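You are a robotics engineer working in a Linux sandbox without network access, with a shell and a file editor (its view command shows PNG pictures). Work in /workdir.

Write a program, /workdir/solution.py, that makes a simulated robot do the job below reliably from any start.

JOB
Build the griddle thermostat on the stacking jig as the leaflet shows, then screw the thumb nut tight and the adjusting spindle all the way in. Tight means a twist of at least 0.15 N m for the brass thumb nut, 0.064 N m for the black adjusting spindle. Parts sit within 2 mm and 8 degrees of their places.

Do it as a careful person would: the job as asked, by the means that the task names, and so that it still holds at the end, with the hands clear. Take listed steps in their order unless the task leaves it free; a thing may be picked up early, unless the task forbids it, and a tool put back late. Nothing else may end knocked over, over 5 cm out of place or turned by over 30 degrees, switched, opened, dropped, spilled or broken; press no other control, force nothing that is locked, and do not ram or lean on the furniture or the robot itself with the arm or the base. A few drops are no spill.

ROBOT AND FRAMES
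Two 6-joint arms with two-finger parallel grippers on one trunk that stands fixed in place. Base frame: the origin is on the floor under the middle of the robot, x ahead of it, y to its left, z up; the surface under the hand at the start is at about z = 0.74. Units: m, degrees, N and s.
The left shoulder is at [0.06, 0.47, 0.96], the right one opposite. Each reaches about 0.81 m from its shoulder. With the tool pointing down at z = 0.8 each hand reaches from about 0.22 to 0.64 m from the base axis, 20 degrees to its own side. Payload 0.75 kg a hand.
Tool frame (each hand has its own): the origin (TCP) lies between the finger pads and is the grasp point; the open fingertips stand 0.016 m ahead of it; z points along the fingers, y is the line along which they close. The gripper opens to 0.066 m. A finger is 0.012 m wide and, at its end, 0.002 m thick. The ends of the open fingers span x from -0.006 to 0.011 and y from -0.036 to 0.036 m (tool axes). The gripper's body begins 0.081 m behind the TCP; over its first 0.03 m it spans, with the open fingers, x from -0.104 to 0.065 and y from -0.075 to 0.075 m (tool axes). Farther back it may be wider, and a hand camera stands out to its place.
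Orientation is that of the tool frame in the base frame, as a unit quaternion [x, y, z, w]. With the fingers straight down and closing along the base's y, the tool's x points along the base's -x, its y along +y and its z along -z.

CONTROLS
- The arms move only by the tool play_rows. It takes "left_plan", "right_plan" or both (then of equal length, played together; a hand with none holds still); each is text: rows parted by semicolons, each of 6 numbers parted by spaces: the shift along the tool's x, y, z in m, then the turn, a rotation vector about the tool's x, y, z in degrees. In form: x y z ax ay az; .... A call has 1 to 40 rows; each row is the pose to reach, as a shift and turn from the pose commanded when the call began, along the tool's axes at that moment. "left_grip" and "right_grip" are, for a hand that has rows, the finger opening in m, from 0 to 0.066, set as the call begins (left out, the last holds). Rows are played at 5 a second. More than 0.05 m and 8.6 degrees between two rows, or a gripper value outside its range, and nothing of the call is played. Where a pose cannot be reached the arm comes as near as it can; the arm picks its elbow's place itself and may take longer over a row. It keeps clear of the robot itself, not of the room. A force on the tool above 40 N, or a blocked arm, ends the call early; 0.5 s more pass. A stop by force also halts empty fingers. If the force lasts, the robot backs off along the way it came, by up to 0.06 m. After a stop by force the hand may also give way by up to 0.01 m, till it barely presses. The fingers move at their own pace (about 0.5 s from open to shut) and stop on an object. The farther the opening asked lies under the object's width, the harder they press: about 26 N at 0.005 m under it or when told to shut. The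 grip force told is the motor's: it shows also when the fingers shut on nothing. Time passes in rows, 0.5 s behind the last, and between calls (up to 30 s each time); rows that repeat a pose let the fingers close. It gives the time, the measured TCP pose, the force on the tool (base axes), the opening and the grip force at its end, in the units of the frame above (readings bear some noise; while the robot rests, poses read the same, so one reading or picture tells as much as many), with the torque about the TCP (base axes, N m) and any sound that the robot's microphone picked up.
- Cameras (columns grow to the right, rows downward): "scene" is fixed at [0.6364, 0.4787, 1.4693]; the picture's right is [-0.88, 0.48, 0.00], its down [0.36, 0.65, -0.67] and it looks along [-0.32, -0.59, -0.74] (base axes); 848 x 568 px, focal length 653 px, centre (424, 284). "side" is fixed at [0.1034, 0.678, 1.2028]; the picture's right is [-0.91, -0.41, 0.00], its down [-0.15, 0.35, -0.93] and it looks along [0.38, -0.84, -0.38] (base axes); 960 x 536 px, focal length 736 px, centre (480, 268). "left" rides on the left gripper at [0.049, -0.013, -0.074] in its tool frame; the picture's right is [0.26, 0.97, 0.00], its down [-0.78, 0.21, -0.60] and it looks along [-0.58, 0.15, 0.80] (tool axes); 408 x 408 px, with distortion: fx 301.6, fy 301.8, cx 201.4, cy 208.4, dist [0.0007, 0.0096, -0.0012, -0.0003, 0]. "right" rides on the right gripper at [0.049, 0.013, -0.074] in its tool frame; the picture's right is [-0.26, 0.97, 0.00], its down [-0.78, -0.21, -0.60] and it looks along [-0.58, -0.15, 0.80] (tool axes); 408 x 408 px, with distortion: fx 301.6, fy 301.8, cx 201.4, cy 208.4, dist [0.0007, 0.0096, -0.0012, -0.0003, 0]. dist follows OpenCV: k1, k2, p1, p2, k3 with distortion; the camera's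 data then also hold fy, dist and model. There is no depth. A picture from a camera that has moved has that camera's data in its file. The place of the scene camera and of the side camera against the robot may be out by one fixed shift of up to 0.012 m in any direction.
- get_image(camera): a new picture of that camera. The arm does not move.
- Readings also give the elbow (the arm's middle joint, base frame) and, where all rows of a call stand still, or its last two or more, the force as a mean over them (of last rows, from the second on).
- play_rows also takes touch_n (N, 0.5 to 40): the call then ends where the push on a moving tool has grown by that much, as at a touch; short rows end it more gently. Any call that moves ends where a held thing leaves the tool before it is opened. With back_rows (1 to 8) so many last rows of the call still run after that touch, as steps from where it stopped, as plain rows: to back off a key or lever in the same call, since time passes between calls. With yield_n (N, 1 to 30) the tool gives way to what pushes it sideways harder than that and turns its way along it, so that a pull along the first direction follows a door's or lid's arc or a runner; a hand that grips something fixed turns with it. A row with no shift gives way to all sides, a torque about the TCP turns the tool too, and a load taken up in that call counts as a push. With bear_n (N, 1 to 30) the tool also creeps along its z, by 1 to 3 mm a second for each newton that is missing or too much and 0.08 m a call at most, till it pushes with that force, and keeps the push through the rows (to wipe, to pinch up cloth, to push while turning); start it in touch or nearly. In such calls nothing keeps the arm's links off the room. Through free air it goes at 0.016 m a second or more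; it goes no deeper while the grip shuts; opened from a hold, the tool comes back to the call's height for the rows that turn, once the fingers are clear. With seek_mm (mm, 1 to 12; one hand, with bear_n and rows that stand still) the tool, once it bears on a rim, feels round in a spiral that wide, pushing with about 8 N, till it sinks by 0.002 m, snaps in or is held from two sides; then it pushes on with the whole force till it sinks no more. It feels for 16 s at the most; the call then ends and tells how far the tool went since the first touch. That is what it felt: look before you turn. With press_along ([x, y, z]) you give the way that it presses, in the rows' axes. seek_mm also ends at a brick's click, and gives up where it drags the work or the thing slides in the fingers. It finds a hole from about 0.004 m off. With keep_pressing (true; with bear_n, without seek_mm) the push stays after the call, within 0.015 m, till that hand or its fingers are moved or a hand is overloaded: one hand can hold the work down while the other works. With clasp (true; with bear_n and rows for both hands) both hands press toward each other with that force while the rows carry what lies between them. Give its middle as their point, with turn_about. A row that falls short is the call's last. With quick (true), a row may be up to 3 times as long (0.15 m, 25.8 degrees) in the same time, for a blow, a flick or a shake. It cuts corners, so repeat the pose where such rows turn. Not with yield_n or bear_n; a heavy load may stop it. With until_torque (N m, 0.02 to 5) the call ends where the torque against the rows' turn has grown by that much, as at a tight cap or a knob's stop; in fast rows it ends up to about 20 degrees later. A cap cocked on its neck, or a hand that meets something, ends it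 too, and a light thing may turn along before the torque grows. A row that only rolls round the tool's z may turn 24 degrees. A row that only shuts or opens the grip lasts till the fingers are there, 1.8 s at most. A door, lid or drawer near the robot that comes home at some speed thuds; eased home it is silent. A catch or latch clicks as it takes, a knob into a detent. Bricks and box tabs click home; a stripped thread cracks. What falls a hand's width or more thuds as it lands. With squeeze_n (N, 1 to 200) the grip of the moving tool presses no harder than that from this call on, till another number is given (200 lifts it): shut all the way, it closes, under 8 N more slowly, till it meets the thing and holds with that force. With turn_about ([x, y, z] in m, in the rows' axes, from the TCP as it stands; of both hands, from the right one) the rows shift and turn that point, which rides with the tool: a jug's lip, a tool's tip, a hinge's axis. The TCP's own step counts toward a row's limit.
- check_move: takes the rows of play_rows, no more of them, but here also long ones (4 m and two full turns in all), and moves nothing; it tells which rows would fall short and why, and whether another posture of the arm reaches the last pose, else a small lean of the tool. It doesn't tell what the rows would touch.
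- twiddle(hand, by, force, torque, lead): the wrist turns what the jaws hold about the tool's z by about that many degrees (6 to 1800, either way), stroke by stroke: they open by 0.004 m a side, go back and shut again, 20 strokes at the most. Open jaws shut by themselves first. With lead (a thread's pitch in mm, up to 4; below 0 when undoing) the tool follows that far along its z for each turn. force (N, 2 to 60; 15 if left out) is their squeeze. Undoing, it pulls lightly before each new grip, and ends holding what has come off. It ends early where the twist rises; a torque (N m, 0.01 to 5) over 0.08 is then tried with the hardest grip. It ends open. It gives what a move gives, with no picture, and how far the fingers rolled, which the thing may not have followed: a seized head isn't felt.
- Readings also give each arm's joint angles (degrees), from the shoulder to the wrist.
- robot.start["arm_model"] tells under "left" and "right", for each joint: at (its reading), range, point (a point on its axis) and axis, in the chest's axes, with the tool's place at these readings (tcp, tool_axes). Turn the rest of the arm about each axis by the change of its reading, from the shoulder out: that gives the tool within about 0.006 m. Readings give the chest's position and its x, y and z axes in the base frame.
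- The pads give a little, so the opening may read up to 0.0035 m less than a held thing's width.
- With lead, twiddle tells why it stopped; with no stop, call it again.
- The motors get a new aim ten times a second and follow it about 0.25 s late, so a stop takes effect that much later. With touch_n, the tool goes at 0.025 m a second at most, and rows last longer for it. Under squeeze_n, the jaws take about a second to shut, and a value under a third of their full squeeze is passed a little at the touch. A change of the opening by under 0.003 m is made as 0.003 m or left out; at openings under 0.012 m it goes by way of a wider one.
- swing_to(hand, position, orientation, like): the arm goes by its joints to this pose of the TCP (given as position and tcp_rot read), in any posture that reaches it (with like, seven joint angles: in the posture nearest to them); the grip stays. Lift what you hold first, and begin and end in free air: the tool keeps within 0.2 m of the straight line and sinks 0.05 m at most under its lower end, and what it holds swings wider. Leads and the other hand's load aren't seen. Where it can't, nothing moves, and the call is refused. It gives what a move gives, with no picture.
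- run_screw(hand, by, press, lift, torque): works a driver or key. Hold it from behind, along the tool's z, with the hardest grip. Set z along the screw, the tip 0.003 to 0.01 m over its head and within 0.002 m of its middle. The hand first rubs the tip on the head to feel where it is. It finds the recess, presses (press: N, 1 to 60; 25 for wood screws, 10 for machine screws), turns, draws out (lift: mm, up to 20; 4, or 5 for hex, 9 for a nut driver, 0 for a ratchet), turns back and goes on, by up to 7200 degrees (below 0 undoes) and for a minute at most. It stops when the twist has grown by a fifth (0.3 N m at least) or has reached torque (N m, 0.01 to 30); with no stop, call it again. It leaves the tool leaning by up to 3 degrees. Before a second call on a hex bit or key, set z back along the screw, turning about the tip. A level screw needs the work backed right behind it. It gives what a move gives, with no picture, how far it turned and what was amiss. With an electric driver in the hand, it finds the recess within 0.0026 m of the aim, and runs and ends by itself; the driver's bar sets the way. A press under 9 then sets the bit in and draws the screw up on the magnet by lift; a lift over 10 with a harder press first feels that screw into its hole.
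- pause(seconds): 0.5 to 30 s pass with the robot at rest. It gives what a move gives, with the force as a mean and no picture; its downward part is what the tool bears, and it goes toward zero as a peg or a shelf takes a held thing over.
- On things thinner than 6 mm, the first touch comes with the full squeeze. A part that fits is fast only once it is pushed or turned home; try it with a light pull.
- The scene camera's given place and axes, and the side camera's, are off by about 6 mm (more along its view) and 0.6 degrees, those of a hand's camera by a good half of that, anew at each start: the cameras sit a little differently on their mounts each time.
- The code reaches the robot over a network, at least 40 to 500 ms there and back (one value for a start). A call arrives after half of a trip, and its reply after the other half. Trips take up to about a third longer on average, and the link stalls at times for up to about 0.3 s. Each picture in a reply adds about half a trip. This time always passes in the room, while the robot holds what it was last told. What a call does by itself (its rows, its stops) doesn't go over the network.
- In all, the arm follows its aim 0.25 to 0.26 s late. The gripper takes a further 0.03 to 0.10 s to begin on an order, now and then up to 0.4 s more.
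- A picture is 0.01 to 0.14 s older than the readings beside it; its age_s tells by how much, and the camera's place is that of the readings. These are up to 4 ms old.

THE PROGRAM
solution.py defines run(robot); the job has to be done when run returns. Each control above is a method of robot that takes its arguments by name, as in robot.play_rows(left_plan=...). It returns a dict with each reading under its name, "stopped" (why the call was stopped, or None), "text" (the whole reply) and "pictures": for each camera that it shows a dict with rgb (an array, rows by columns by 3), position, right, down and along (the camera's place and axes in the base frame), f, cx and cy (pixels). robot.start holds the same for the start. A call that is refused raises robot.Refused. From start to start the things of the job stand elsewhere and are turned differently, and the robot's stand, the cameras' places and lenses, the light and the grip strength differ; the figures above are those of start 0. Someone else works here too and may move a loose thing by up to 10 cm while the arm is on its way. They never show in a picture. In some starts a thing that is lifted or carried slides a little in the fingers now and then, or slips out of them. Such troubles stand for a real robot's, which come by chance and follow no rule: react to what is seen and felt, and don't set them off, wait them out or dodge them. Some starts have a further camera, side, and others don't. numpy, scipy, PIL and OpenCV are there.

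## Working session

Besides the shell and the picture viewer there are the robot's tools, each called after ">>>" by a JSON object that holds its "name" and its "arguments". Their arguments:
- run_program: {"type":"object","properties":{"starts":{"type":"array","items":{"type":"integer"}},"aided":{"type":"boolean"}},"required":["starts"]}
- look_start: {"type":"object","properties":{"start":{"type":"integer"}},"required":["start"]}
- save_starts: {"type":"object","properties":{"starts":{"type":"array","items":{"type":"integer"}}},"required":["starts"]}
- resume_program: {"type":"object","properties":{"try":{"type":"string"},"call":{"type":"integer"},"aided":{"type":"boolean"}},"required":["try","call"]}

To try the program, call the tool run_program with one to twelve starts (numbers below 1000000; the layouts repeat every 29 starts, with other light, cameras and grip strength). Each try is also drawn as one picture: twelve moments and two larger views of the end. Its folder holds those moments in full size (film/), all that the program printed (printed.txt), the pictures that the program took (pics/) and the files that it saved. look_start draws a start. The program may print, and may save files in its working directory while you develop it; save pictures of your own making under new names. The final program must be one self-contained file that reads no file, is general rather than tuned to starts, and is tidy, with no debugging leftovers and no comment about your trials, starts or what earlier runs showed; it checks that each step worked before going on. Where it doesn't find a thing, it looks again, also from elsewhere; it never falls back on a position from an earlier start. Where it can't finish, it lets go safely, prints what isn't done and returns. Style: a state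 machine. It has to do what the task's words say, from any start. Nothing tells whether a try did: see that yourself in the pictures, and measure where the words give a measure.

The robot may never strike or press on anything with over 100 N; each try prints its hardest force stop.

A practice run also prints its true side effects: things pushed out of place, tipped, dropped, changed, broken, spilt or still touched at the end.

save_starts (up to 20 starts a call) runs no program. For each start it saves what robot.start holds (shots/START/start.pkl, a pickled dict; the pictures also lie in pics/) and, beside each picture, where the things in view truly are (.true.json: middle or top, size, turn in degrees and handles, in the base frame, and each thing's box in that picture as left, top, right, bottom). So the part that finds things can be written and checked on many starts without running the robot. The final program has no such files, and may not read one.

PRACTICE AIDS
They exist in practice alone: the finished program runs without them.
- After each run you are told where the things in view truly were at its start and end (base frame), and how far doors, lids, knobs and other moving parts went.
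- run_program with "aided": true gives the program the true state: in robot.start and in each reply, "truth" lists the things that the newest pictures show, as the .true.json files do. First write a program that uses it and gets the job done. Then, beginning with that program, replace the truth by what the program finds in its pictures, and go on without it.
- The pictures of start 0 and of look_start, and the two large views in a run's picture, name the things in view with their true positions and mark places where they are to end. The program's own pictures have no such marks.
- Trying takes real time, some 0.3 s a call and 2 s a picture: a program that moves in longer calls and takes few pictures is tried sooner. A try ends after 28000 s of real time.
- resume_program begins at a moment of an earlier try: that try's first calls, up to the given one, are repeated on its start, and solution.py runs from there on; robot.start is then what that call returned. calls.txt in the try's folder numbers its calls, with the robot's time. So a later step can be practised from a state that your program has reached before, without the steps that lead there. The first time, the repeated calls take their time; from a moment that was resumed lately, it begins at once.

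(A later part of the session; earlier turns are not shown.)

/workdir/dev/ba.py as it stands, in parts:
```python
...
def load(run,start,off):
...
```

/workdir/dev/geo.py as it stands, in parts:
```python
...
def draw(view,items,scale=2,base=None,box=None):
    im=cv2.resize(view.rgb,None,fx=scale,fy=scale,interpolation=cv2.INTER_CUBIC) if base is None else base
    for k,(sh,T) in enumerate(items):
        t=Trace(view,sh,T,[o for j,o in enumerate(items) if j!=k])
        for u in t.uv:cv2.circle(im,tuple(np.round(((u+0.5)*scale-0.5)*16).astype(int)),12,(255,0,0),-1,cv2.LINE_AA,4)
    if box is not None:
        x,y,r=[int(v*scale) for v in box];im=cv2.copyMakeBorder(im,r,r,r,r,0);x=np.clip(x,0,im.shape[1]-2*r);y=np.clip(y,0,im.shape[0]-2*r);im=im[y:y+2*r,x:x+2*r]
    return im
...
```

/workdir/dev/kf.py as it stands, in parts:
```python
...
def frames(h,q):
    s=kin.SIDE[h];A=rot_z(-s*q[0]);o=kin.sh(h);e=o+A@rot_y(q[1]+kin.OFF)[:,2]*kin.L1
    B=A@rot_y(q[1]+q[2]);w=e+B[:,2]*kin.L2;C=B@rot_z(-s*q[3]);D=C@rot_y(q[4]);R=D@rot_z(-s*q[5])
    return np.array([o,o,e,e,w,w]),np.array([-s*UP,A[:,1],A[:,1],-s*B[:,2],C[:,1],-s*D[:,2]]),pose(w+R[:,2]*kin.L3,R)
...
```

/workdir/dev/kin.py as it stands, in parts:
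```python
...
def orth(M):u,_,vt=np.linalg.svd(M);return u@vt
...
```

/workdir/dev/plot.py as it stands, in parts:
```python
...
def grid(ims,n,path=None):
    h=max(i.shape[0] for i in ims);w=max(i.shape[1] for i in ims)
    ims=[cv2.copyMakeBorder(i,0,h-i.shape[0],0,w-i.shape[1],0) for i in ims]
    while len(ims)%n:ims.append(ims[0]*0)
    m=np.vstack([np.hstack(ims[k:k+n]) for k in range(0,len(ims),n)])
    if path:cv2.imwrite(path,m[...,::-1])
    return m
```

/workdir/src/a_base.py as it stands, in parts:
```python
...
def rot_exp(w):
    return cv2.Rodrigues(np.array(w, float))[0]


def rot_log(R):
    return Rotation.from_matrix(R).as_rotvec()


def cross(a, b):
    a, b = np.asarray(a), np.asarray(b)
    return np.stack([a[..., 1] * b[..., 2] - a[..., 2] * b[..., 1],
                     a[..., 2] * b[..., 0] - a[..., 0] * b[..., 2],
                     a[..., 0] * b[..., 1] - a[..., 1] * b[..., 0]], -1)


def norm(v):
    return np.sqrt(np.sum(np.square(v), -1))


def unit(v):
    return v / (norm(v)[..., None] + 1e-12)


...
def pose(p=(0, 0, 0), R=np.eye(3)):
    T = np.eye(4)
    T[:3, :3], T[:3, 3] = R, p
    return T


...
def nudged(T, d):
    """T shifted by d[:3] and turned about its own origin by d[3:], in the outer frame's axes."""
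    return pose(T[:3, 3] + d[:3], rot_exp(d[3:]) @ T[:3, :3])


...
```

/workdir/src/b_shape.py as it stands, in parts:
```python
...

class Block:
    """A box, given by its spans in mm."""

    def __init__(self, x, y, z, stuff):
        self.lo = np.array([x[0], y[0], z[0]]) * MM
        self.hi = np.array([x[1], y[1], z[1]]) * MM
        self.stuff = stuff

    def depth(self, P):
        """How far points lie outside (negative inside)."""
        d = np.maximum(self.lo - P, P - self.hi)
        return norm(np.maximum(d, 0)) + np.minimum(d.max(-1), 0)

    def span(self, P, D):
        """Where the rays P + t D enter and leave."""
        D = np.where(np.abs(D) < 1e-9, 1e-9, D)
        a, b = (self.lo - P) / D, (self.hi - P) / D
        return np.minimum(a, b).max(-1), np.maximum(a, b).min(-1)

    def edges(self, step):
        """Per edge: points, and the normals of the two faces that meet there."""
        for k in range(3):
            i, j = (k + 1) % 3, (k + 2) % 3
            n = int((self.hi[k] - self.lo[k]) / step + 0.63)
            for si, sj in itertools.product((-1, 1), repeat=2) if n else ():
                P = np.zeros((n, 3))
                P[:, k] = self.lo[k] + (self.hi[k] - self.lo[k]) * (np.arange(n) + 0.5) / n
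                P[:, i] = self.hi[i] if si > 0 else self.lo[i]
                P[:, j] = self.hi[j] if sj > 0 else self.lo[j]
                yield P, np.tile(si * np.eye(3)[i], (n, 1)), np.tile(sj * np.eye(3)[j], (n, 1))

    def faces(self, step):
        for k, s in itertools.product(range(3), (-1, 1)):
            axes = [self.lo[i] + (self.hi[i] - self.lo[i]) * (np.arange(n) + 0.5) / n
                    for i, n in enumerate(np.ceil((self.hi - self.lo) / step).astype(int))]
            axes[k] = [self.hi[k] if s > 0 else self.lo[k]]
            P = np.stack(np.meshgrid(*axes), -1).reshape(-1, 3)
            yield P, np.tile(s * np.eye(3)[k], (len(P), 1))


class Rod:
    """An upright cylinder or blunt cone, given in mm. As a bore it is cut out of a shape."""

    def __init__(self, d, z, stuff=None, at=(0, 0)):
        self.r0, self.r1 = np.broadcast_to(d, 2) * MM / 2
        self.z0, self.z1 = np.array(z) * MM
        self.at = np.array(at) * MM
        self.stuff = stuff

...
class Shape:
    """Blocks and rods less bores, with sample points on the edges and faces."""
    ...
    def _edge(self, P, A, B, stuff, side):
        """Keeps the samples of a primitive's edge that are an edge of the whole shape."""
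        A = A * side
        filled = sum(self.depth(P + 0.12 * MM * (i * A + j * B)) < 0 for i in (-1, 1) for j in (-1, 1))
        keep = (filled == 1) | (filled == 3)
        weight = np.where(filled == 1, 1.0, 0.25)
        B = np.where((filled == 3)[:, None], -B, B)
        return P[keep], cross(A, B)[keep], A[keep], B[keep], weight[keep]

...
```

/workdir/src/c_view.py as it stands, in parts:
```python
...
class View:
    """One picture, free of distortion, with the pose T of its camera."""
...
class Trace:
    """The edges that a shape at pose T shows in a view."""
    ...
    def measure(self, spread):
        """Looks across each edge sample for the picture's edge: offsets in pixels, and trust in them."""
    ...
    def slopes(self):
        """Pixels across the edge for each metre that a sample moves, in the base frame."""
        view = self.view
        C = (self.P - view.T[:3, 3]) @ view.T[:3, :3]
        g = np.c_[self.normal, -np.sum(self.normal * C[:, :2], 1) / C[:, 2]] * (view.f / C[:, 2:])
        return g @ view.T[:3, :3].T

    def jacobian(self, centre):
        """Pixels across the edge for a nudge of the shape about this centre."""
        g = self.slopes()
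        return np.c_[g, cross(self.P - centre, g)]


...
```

View /workdir/v/a.png

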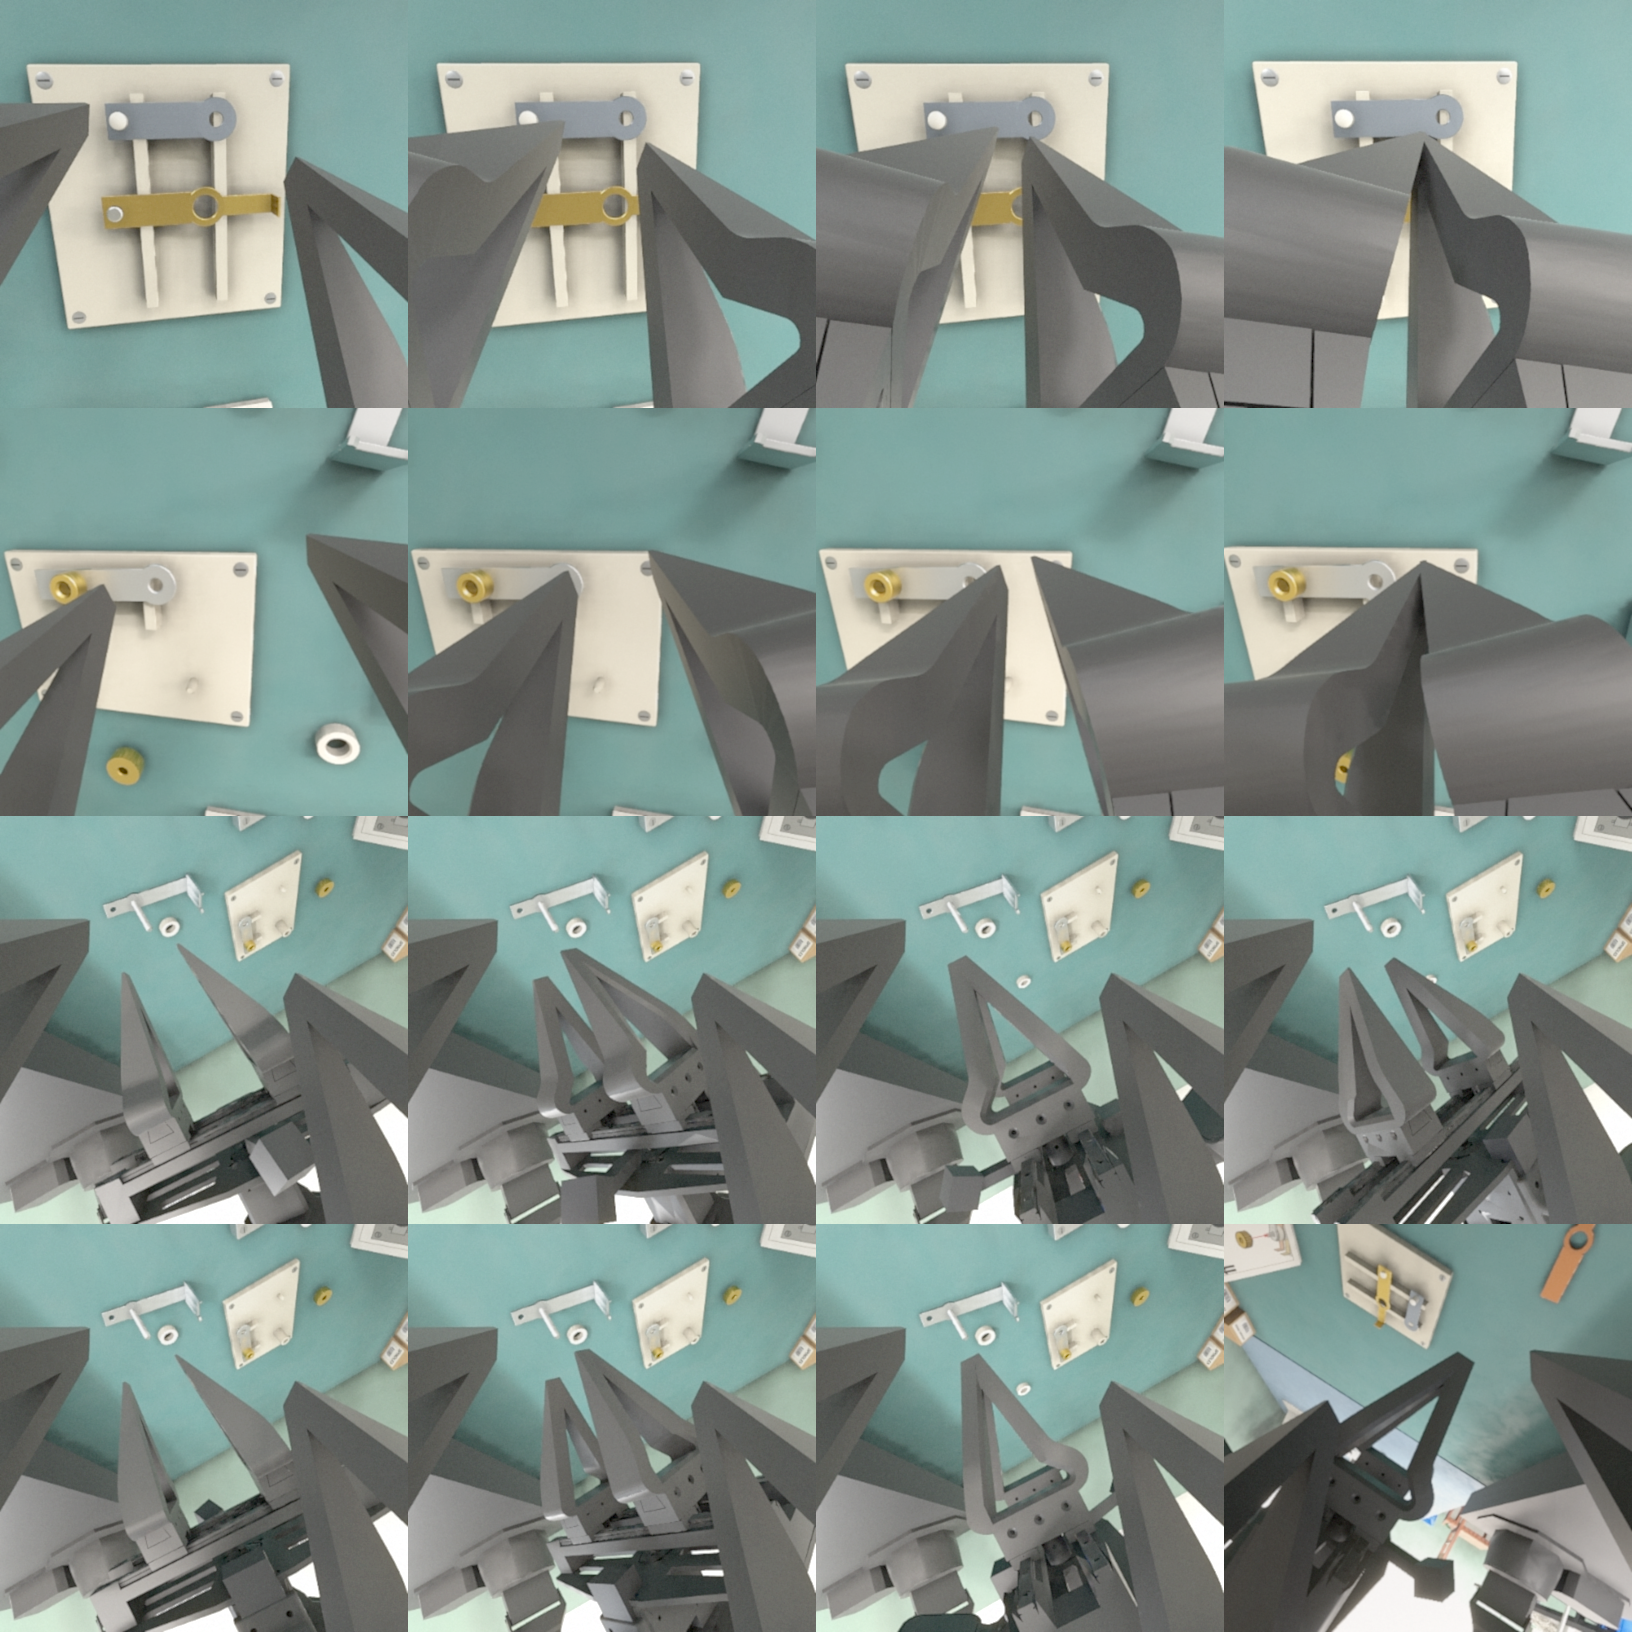

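```bash
cd /workdir && python - <<'EOF'
s=open('src/b_shape.py').read()
a=s.index('class Block:');b=s.index('class Rod:')
s=s[:a]+'''class Block:
    """A box, given by its spans in mm. With other spans for its top, it tapers."""

    def __init__(self, x, y, z, stuff, top=None):
        spans = ((x, y), top or (x, y))
        self.corner = np.array([[[[spans[k][0][i], spans[k][1][j], z[k]] for k in (0, 1)]
                                 for j in (0, 1)] for i in (0, 1)]) * MM
        self.stuff = stuff
        self.sides = [np.take(self.corner, end, axis) for axis in range(3) for end in (0, 1)]
        N = unit(np.array([cross(f[1, 1] - f[0, 0], f[0, 1] - f[1, 0]) for f in self.sides]) / MM ** 2)
        middles = np.array([f.mean((0, 1)) for f in self.sides])
        self.N = N * np.sign(np.sum(N * (middles - middles.mean(0)), 1))[:, None]
        self.d = np.sum(self.N * middles, 1)

    def depth(self, P):
        """How far points lie outside (negative inside)."""
        d = P @ self.N.T - self.d
        d = np.maximum(d[..., ::2], d[..., 1::2])
        return norm(np.maximum(d, 0)) + np.minimum(d.max(-1), 0)

    def span(self, P, D):
        """Where the rays P + t D enter and leave."""
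        rate = D @ self.N.T
        t = (self.d - P @ self.N.T) / np.where(np.abs(rate) < 1e-9, 1e-9, rate)
        return np.where(rate <= -1e-9, t, -9).max(-1), np.where(rate > -1e-9, t, 9).min(-1)

    def edges(self, step):
        """Per edge: points, and the normals of the two faces that meet there."""
        for (i, j), a, b in itertools.product(((0, 1), (0, 2), (1, 2)), (0, 1), (0, 1)):
            start, end = np.take(self.sides[2 * i + a], b, j - 1)
            n = int(norm(end - start) / step + 0.63)
            P = start + (end - start) * (np.arange(n)[:, None] + 0.5) / max(n, 1)
            yield P, np.tile(self.N[2 * i + a], (n, 1)), np.tile(self.N[2 * j + b], (n, 1))

    def faces(self, step):
        for f, N in zip(self.sides, self.N):
            n, m = (int(norm(d).max() / step + 0.99) for d in (f[1] - f[0], f[:, 1] - f[:, 0]))
            u, v = ((np.arange(k)[:, None] + 0.5) / k for k in (n, m))
            rows = f[0] + (f[1] - f[0]) * u[:, None]
            P = (rows[:, :1] + (rows[:, 1:] - rows[:, :1]) * v).reshape(-1, 3)
            yield P, np.tile(N, (len(P), 1))


'''+s[b:]
s=s.replace("return P[keep], cross(A, B)[keep]","return P[keep], unit(cross(A, B))[keep]")
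open('src/b_shape.py','w').write(s)
EOF
cd dev && cat > fing.py <<'EOF'
from kf import *
FP=dict(xa=-3.5,xb=8.5,t0=1,zt=16,xc=-29,xd=33,y1=1,y2=20)
def fingers(p,op):
    return [Shape([Block((p['xc'],p['xd']),sorted((s*(op*500+p['y1']),s*(op*500+p['y2']))),(-45,p['zt']),0,top=((p['xa'],p['xb']),sorted((s*op*500,s*(op*500+p['t0'])))))],step=1.5) for s in(-1,1)]
def tool(h,x,q,Tread):
    B=pose(kin.sh(h))@pose(x[12:15],rot_exp(x[15:18]))@pose(-kin.sh(h))
    return B@frames(h,q+x[:6])[2]@inv(frames(h,q)[2])@Tread
SIG=np.array([3*DEG]*6+[4*MM]*3+[.5*DEG]*3+[8*MM]*3+[.5*DEG]*3)
X={};MOUNT={}
for si,(V,O) in enumerate(sets):
    L=pickle.load(open('/workdir/runs/009_start%d/log.pkl'%(si*6),'rb'))
    for h in('left','right'):
        Ms=[inv(pose(l['p'],l['R']))@View(l['pic']).T for l in L if l['h']==h]
        MOUNT[h]=pose(np.mean([m[:3,3] for m in Ms],0),kin.orth(np.mean([m[:3,:3] for m in Ms],0)));print(MOUNT[h][:3].T*1000,np.std([m[:3,3] for m in Ms],0)*1000)
        W=[v for v in V if v.l['h']==h]
        for v in W:v.L=np.linalg.cholesky(np.linalg.inv(np.linalg.inv(v.H)+np.diag(np.array([.2*MM]*3+[0.06*DEG]*3)**2))).T
        res=lambda x:np.concatenate([v.L@gap(tool(h,x,v.l['q'],v.Tr)@pose(x[6:9],rot_exp(x[9:12])),v.T) for v in W]+[x/SIG])
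        r=least_squares(res,np.zeros(18),loss='soft_l1',f_scale=2,x_scale=0.01);X[si,h]=(r.x,r.jac.T@r.jac)
        print(si,h,r.x[:6]/DEG,r.x[6:9]/MM,r.x[9:12]/DEG,r.x[12:15]/MM,r.x[15:]/DEG,'\n   sd',np.sqrt(np.diag(np.linalg.inv(r.jac.T@r.jac)))/np.array([DEG]*6+[MM]*3+[DEG]*3+[MM]*3+[DEG]*3))
pickle.dump((X,MOUNT),open('fing0.pkl','wb'))
L=pickle.load(open('/workdir/runs/009_start0/log.pkl','rb'));ims=[]
for i in(0,3,6,7,10,13,14,16,17,21,23,24):
    l=L[i];v=View(l['pic']);h=l['h'];x=X[0,h][0];v.rgb=(255*(v.rgb/255.)**0.6).astype(np.uint8)
    v.T=tool(h,x,l['q'],v.T)@pose(x[6:9],rot_exp(x[9:12]));T=tool(h,x,l['q'],pose(l['p'],l['R']))
    items=[(f,T) for f in fingers(FP,l['o'][h+'_opening'])]
    if l['tag']=='other':
        o='left' if h=='right' else 'right';items+=[(f,tool(o,X[0,o][0],l['oq'],pose(l['op'],l['oR']))) for f in fingers(FP,l['o'][o+'_opening'])]
    ims.append(draw(v,items,1.1))
grid(ims,4,'../v/a.png')
EOF
python fing.py
```

```text
{'position': array([ 0.57, -0.1 ,  0.91]), 'right': array([-0.09, -0.93, -0.37]), 'down': array([-0.78, -0.16,  0.6 ]), 'along': array([-0.61,  0.34, -0.71]), 'f': 301.6, 'cx': 201.4, 'cy': 208.4, 'fy': 301.8, 'dist': array([ 0.  ,  0.01, -0.  , -0.  ,  0.  ]), 'model': 'radial', 'age_s': 0.109}
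t: 11.2
left_position: [0.2997, 0.4504, 0.9984]
left_tcp_rot: [-0.002, 1.0, -0.007, -0.003]
left_ft_force: [4.2, -0.6, 0.5]
left_torque: [0.09, 0.04, 0.01]
left_opening: 0.066
left_gripper_force: 0.1
left_joint angles: [4.0, -20.9, 0.0, 123.1, 0.9, 78.2, 4.0]
left_elbow: [0.008, 0.474, 1.2609]
right_position: [0.5195, -0.0673, 0.8485]
right_tcp_rot: [0.978, 0.087, 0.003, -0.188]
right_ft_force: [0.5, 1.6, 2.3]
right_torque: [-0.03, 0.02, 0.0]
right_opening: 0.066
right_gripper_force: 0.0
right_joint angles: [35.3, 52.9, 0.0, 48.4, 19.9, 68.2, -160.7]
right_elbow: [0.2851, -0.3109, 1.093]
right joints allow a turn about the tool's z of: [330.0, -10.0]
chest position: [-0.0001, -0.0003, 0.9601]
chest axes: [[1.0, 0.0, 0.0], [0.0, 1.0, 0.0], [0.0, 0.0, 1.0]]
[[ 255.55  966.8    -0.2 ]
 [-775.51  204.86 -597.17]
 [-577.3   152.76  802.12]
 [  49.06  -12.7   -73.95]] [0.23 0.78 0.56]
0 left [-1.55 -0.23 -0.17  4.68 -0.31 -5.08] [2.96 3.76 3.24] [-0.09  0.11  0.17] [-2.19  2.61  0.78] [-0.12  0.21  0.04] 
   sd [0.5  0.16 0.07 0.04 0.06 0.5  0.41 0.21 0.22 0.03 0.3  0.4  0.29 0.3  0.66 0.08 0.08 0.49]
[[-256.21  966.62   -0.24]
 [-775.48 -205.7  -596.93]
 [-577.05 -152.76  802.3 ]
 [  48.55   13.45  -73.65]] [0.72 0.37 0.19]
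0 right [-0.04 -0.11 -0.19 -0.13 -4.01 -0.56] [-0.44 -2.07  1.61] [-0.02 -0.39 -0.3 ] [-12.8    0.29   2.93] [-0.11  0.45 -0.  ] 
   sd [0.49 0.11 0.06 0.03 0.04 0.53 0.47 0.14 0.16 0.02 0.32 0.42 0.23 0.22 0.46 0.06 0.06 0.49]
[[ 256.51  966.54   -0.63]
 [-775.71  205.47 -596.7 ]
 [-576.61  153.55  802.46]
 [  48.68  -12.61  -73.91]] [0.65 0.26 0.2 ]
1 left [ 0.2  -0.54 -0.11 -0.77  0.83  1.91] [-1.44 -1.59 -3.91] [0.12 0.58 0.33] [ 1.06 -1.29 -0.66] [ 0.11  0.47 -0.01] 
   sd [0.5  0.17 0.07 0.04 0.07 0.55 0.53 0.21 0.21 0.03 0.33 0.44 0.36 0.31 0.67 0.11 0.1  0.49]
[[-256.07  966.66   -0.51]
 [-775.89 -205.85 -596.34]
 [-576.56 -152.31  802.73]
 [  48.31   13.22  -73.57]] [0.38 0.39 0.2 ]
1 right [-0.59  0.13 -0.34  1.63 -1.4  -0.26] [0.92 2.46 0.66] [0.14 0.1  0.03] [-6.22 -1.42  0.19] [ 0.02 -0.   -0.02] 
   sd [0.49 0.09 0.04 0.02 0.04 0.49 0.42 0.14 0.14 0.02 0.29 0.39 0.21 0.19 0.42 0.05 0.06 0.49]
```

View /workdir/v/a.png

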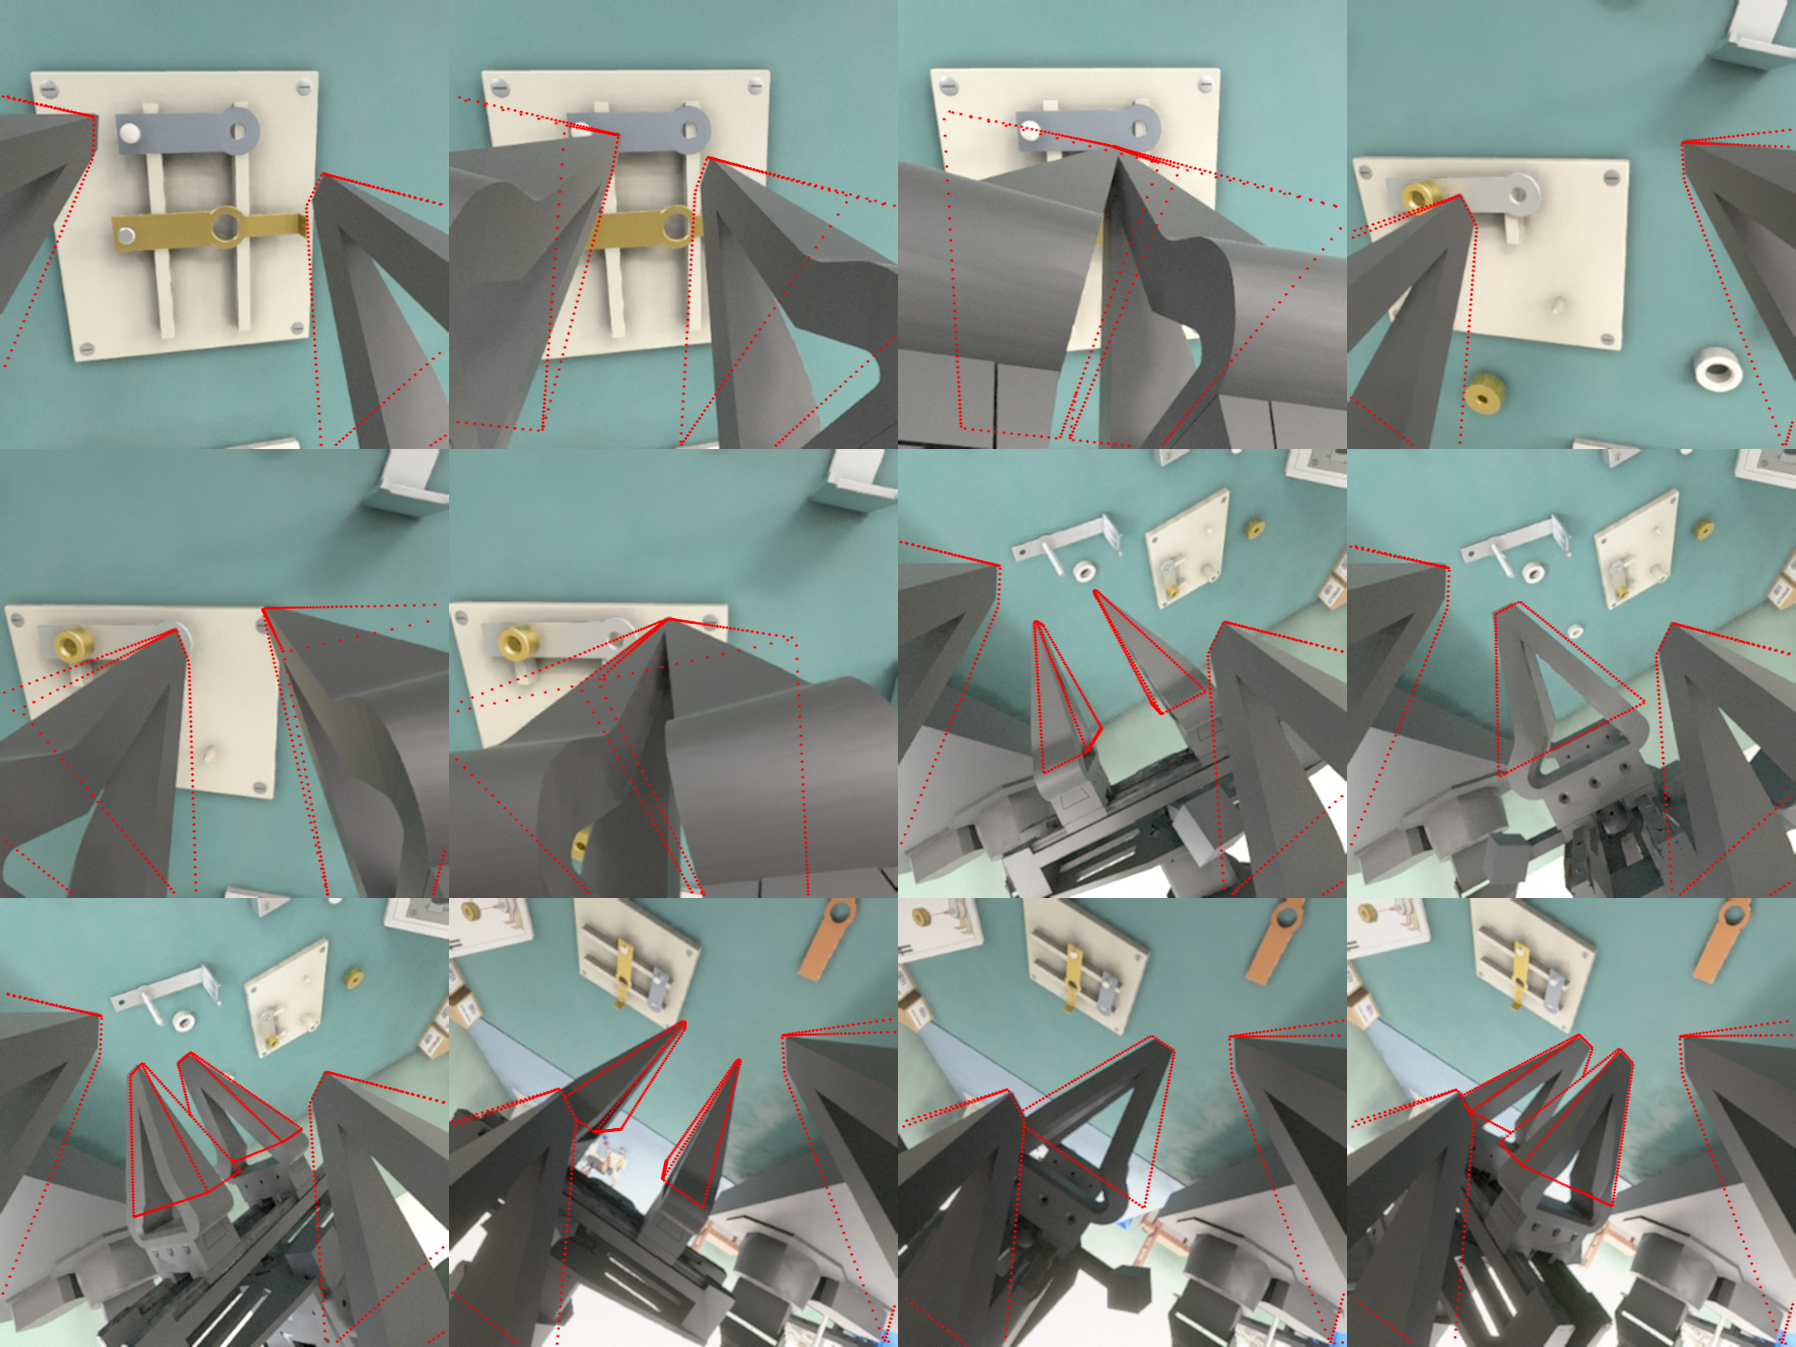

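```bash
cd /workdir/dev && sed -i 's/^print({k:v for k,v in sets.*$//' kf.py && cat > t2.py <<'EOF'
from kf import *
X,MOUNT=pickle.load(open('fing0.pkl','rb'))
np.set_printoptions(precision=3)
L=pickle.load(open('/workdir/runs/009_start0/log.pkl','rb'))
for l in L[:21]:
    v=View(l['pic']);T=v.T@inv(MOUNT[l['h']])
    print(l['h'],l['p'],T[:3,3]*1000,(T[:3,3]-l['p'])*1000,np.degrees(l['q']),np.degrees(kin.ik(l['h'],l['p'],l['R'])),(kin.fk(l['h'],l['q'])[0]-l['p'])*1000,l['pic']['age_s'])
for si,(V,O) in enumerate(sets):
  for h in('left','right'):
    W=[v for v in V if v.l['h']==h]
    for v in W:v.L=np.linalg.cholesky(np.linalg.inv(np.linalg.inv(v.H)+np.diag(np.array([.2*MM]*3+[0.06*DEG]*3)**2))).T
    for mode in(0,1,2):
        def pred(x,v):
            Tr=[v.Tr,pose(v.l['p'],v.l['R'])@MOUNT[h],frames(h,v.l['q'])[2]@MOUNT[h]][mode];q=v.l['q']
            B=pose(kin.sh(h))@pose(x[12:15],rot_exp(x[15:18]))@pose(-kin.sh(h))
            return B@frames(h,q+x[:6])[2]@inv(frames(h,q)[2])@Tr@pose(x[6:9],rot_exp(x[9:12]))
        r=least_squares(lambda x:np.concatenate([v.L@gap(pred(x,v),v.T) for v in W]+[x/0.05]),X[si,h][0],loss='soft_l1',f_scale=2,x_scale=0.01)
        print(si,h,mode,r.cost)
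EOF
python t2.py
```

```text
left [0.452 0.179 0.817] [451.247 180.133 816.437] [-0.253  0.833 -0.463] [36.  55.2 50.9  1.4 97.9 24.2] [36.012 55.033 51.074  1.436 97.759 24.286] [ 0.084  0.223 -0.598] 0.107
left [0.452 0.179 0.816] [451.563 179.653 816.1  ] [-0.437  0.753 -0.3  ] [36.  55.2 50.9  1.5 97.6 24.2] [35.981 55.197 50.835  1.522 97.778 24.25 ] [ 0.154 -0.223 -0.512] 0.093
left [0.451 0.179 0.817] [451.305 179.296 816.491] [-0.095  0.696 -0.209] [36.  55.3 50.6  1.7 98.1 24.2] [36.002 55.283 50.663  1.644 98.057 24.267] [-0.012 -0.212  0.146] 0.102
left [0.452 0.179 0.816] [451.564 179.416 816.263] [-0.136  0.716 -0.037] [36.  55.4 50.6  1.6 97.9 24.2] [36.057 55.226 50.811  1.431 97.826 24.217] [ 0.2   -0.26  -0.599] 0.102
left [0.453 0.178 0.816] [452.569 179.2   815.442] [-0.031  0.7   -0.258] [36.  55.4 50.7  1.5 97.6 24.2] [35.983 55.179 50.933  1.508 97.424 24.258] [-0.103 -0.072 -0.792] 0.081
left [0.452 0.178 0.816] [451.682 179.132 815.721] [ 0.082  0.832 -0.479] [36.  55.4 50.6  1.6 97.9 24.2] [36.034 55.32  50.66   1.6   97.925 24.3  ] [ 0.3    0.14  -0.499] 0.111
left [0.452 0.179 0.816] [452.169 179.261 815.603] [-0.231  0.461 -0.097] [36.  55.4 50.6  1.5 97.7 24.2] [35.965 55.338 50.689  1.516 97.759 24.246] [ 0.215 -0.456 -0.289] 0.097
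right [ 0.452 -0.179  0.818] [ 451.029 -179.518  817.751] [-0.771 -0.218  0.251] [36.1 55.  51.1  1.2 97.7 24.4] [36.101 54.946 51.091  1.165 97.721 24.408] [-0.152  0.025 -0.517] 0.113
right [ 0.452 -0.179  0.817] [ 451.599 -179.22   817.642] [-0.801 -0.32   0.342] [36.1 55.3 50.5  1.2 98.1 24.4] [36.079 55.289 50.489  1.212 98.101 24.377] [-0.142  0.065 -0.134] 0.113
right [ 0.453 -0.179  0.817] [ 451.687 -179.137  817.643] [-0.813 -0.337  0.343] [36.1 55.4 50.4  1.2 98.1 24.4] [36.081 55.329 50.41   1.213 98.14  24.38 ] [-0.071  0.09  -0.624] 0.099
right [ 0.453 -0.179  0.817] [ 451.774 -179.154  817.544] [-0.826 -0.354  0.344] [36.1 55.4 50.3  1.2 98.2 24.4] [36.075 55.36  50.369  1.211 98.15  24.374] [-0.056  0.173 -0.02 ] 0.095
right [ 0.453 -0.179  0.817] [ 451.858 -179.07   817.544] [-0.742 -0.37   0.344] [36.1 55.5 50.2  1.2 98.2 24.4] [36.137 55.336 50.404  1.081 98.098 24.444] [ 0.115  0.197 -0.511] 0.094
right [ 0.453 -0.179  0.817] [ 452.049 -178.984  817.445] [-0.651 -0.284  0.345] [36.1 55.5 50.1  1.2 98.3 24.4] [36.131 55.367 50.362  1.079 98.109 24.439] [0.129 0.279 0.093] 0.103
right [ 0.454 -0.178  0.816] [ 452.718 -178.316  816.377] [-0.882 -0.016  0.277] [36.1 55.5 50.3  1.2 97.7 24.4] [36.047 55.326 50.536  1.225 97.591 24.35 ] [ 0.029  0.47  -0.475] 0.109
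left [0.34  0.036 0.947] [339.667  36.997 947.103] [-0.733  0.797 -0.097] [ 56.7  13.6 101.8   2.5  28.7 -69.7] [ 56.637  13.499 101.918   2.614  28.671 -69.857] [-0.051 -0.612 -0.18 ] 0.11
left [0.342 0.036 0.947] [341.274  37.605 947.089] [-0.626  1.105 -0.111] [ 56.5  13.7 101.6   2.7  28.8 -70.1] [ 56.434  13.597 101.774   2.858  28.726 -70.234] [ 0.067 -0.719  0.082] 0.101
left [0.341 0.036 0.946] [340.482  37.194 945.504] [-0.418  1.294 -0.196] [ 56.6  13.8 101.9   2.7  28.5 -70. ] [ 56.601  13.709 101.925   2.677  28.455 -69.946] [-0.041 -0.002 -0.74 ] 0.102
left [0.343 0.037 0.949] [342.82   38.09  948.414] [-0.48   0.89  -0.286] [ 56.2  13.6 101.5   3.   29.1 -70.6] [ 56.212  13.51  101.585   3.102  29.012 -70.62 ] [ 0.307  0.014 -0.425] 0.103
left [0.342 0.037 0.949] [341.328  37.7   948.501] [-0.372  0.9   -0.099] [ 56.5  13.5 101.6   2.7  29.  -70.1] [ 56.434  13.424 101.733   2.839  28.939 -70.211] [-0.045 -0.599  0.08 ] 0.104
left [0.34  0.036 0.948] [339.451  37.407 948.283] [-0.749  1.307 -0.017] [ 56.7  13.5 101.8   2.5  28.9 -69.8] [ 56.669  13.407 101.822   2.56   28.858 -69.779] [-0.171 -0.073 -0.786] 0.1
left [0.341 0.038 0.948] [340.227  38.827 947.945] [-0.573  1.127 -0.155] [ 56.5  13.3 102.    2.8  28.9 -70.2] [ 56.476  13.286 101.993   2.769  28.923 -70.122] [-0.209 -0.171 -0.118] 0.094
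0 left 0 36.90328893880444
0 left 1 30.23662731841828
0 left 2 45.952524599696204
0 right 0 58.34949740615697
0 right 1 53.85819565177887
0 right 2 88.12757621649084
1 left 0 15.343863379808532
1 left 1 32.99761090246629
1 left 2 55.75624843240544
1 right 0 36.370029973621726
1 right 1 54.674988427104495
1 right 2 74.90392497945707
```

```bash
cd /workdir/dev && cat > fing2.py <<'EOF'
from kf import *
X,MOUNT=pickle.load(open('fing0.pkl','rb'))
F0=dict(xa=-3.5,xb=7.5,t0=0.7,y0=0,zt=16,xc=-24,xd=28,y1=1,y2=20)
FP={k+s:float(v) for k,v in F0.items() for s in'nm'}
def fingers(p,op):
    out=[]
    for s,c in((-1,'n'),(1,'m')):
        g=lambda k:p[k+c]
        out.append(Shape([Block((g('xc'),g('xd')),sorted((s*(op*500+g('y1')),s*(op*500+g('y2')))),(-40,g('zt')),0,top=((g('xa'),g('xb')),sorted((s*(op*500+g('y0')),s*(op*500+g('y0')+g('t0'))))))],step=1.0))
    return out
def tool(h,x,q,Tread):
    B=pose(kin.sh(h))@pose(x[12:15],rot_exp(x[15:18]))@pose(-kin.sh(h))
    return B@frames(h,q+x[:6])[2]@inv(frames(h,q)[2])@Tread
keys=list(FP);K=len(keys);ids=list(X);x={k:X[k][0].copy() for k in ids}
logs=[(si,l,View(l['pic'])) for si in(0,1) for l in pickle.load(open('/workdir/runs/009_start%d/log.pkl'%(si*6),'rb'))]
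for si,l,v in logs:v.Tr=v.T.copy();v.rgb=(255*(v.rgb/255.)**0.6).astype(np.uint8);v.n=np.zeros(6)
def rel(si,l,v,xs,other):
    h=l['h'];a=xs[si,h];M=MOUNT[h]@pose(a[6:9],rot_exp(a[9:12]))
    if not other:return inv(M)
    o='left' if h=='right' else 'right'
    return nudged(inv(tool(h,a,l['q'],v.Tr@inv(MOUNT[h]))@M)@tool(o,xs[si,o],l['oq'],pose(l['op'],l['oR'])),v.n)
for sp in(5,4,3,2,2,1.5,1,1,0.8,0.8):
    N=K+18*4+6*len(logs);H=np.zeros((N,N));g=np.zeros(N);ms=[]
    for i,k in enumerate(keys):H[i,i]=1/4;g[i]=(F0[k[:-1]]-FP[k])/4
    for j,k in enumerate(ids):
        ii=np.arange(18)+K+18*j;H[np.ix_(ii,ii)]+=X[k][1];g[ii]+=X[k][1]@(X[k][0]-x[k])
    for n,(si,l,v) in enumerate(logs):
        v.T=np.eye(4);h=l['h'];o='left' if h=='right' else 'right';own=fingers(FP,l['o'][h+'_opening']);v.items=[(f,rel(si,l,v,x,0)) for f in own]
        vi=np.arange(6)+K+72+6*n;sg=np.array([.7*MM]*3+[.15*DEG]*3);H[vi,vi]+=1/sg**2;g[vi]-=v.n/sg**2
        other=l['tag']=='other';op=l['o'][(o if other else h)+'_opening'];Fs=fingers(FP,op);T=rel(si,l,v,x,other)
        if other:v.items+=[(f,T) for f in Fs]
        D=np.zeros((6,72))
        for j,k in enumerate(ids):
            if k[0]==si:
                for m in range(18):
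                    y={**x,k:x[k]+np.eye(18)[m]*1e-5};D[:,18*j+m]=gap(rel(si,l,v,y,other),T)/1e-5
        for fi,f in enumerate(Fs):
            t=Trace(v,f,T,[it for it in v.items if it[0] is not f and not(not other and it[0] is own[fi])])
            if len(t.uv)<3:continue
            r,w=t.measure(sp);ok=(t.own[:,2]>(-0.035 if other else -0.022))&(norm(t.own_out)>0);w=(w/t.weight)*ok/sp**2*0.1;ms.append(t.match[ok])
            cols=np.zeros((len(r),K));sl=t.slopes()@T[:3,:3]
            for i,k in enumerate(keys):
                if k[-1]=='nm'[fi]:
                    f2=fingers({**FP,k:FP[k]+1e-4},op)[fi]
                    if len(f2.P)==len(f.P):cols[:,i]=((f2.P[t.index]-t.own)*sl).sum(1)/1e-4
            Jo=t.jacobian(T[:3,3]);J=np.c_[cols,Jo@D,Jo*other];ii=np.r_[np.arange(K+72),vi]
            H[np.ix_(ii,ii)]+=J.T@(J*w[:,None]);g[ii]+=J.T@(w*r)
    d=np.linalg.solve(H,g)
    for i,k in enumerate(keys):FP[k]+=d[i]
    for j,k in enumerate(ids):x[k]+=d[K+18*j:K+18*j+18]
    for n,(si,l,v) in enumerate(logs):v.n+=d[K+72+6*n:][:6]
    print(sp,np.concatenate(ms).mean(),flush=True)
sd=np.sqrt(np.diag(np.linalg.inv(H)))
print('  '.join('%s=%.2f(%.2f)'%(k,FP[k],s) for k,s in zip(keys,sd)))
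for k in ids:
    a=x[k];print(k,a[:6]/DEG,a[6:9]/MM,a[9:12]/DEG,a[12:15]/MM,a[15:]/DEG)
grid([draw(logs[i][2],logs[i][2].items,1.1) for i in(0,3,6,7,10,13,14,16,17,21,23,24)],4,'../v/a.png')
print({h:(MOUNT[h][:3,3],rot_log(MOUNT[h][:3,:3])/DEG) for h in MOUNT})
EOF
time python fing2.py
```

```text
5 0.6024211766323716
4 0.6663673180785156
3 0.7184866830283521
2 0.7584397923429175
2 0.7916902409065115
1.5 0.7751881341198231
1 0.7484031496437434
1 0.7748078525947381
0.8 0.7715994010005279
0.8 0.7911198306639111
xan=-1.47(0.14)  xam=-1.51(0.14)  xbn=8.33(0.09)  xbm=8.34(0.09)  t0n=1.54(0.16)  t0m=1.49(0.16)  y0n=-0.38(0.06)  y0m=0.42(0.06)  ztn=16.12(0.18)  ztm=16.08(0.18)  xcn=-22.53(0.20)  xcm=-22.66(0.20)  xdn=19.55(0.12)  xdm=19.43(0.12)  y1n=5.66(0.10)  y1m=6.35(0.10)  y2n=26.17(0.19)  y2m=26.93(0.18)
(0, 'left') [-1.57 -0.01 -0.22  4.68 -0.37 -5.27] [2.82 4.11 3.18] [-0.05  0.21  0.05] [-2.42  2.63  1.4 ] [-0.23  0.16  0.05]
(0, 'right') [-0.04 -0.18 -0.14 -0.11 -3.99 -0.86] [-0.26 -2.2   1.59] [-0.04 -0.55 -0.07] [-12.76   0.38   2.52] [-0.14  0.44 -0.  ]
(1, 'left') [ 0.18 -0.35 -0.17 -0.77  0.75  2.09] [-1.21 -1.4  -3.88] [0.15 0.46 0.49] [ 0.8  -1.15  0.13] [ 0.04  0.44 -0.  ]
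(1, 'right') [-0.59  0.1  -0.32  1.64 -1.38 -0.33] [0.96 2.32 0.7 ] [0.13 0.06 0.08] [-6.2  -1.35  0.1 ] [-0.01 -0.01 -0.02]
{'left': (array([ 0.05, -0.01, -0.07]), array([-31.19, -23.94,  72.42])), 'right': (array([ 0.05,  0.01, -0.07]), array([-25.69, -33.33, 100.81]))}
real	1m10.767s
user	2m19.115s
sys	0m0.554s
```

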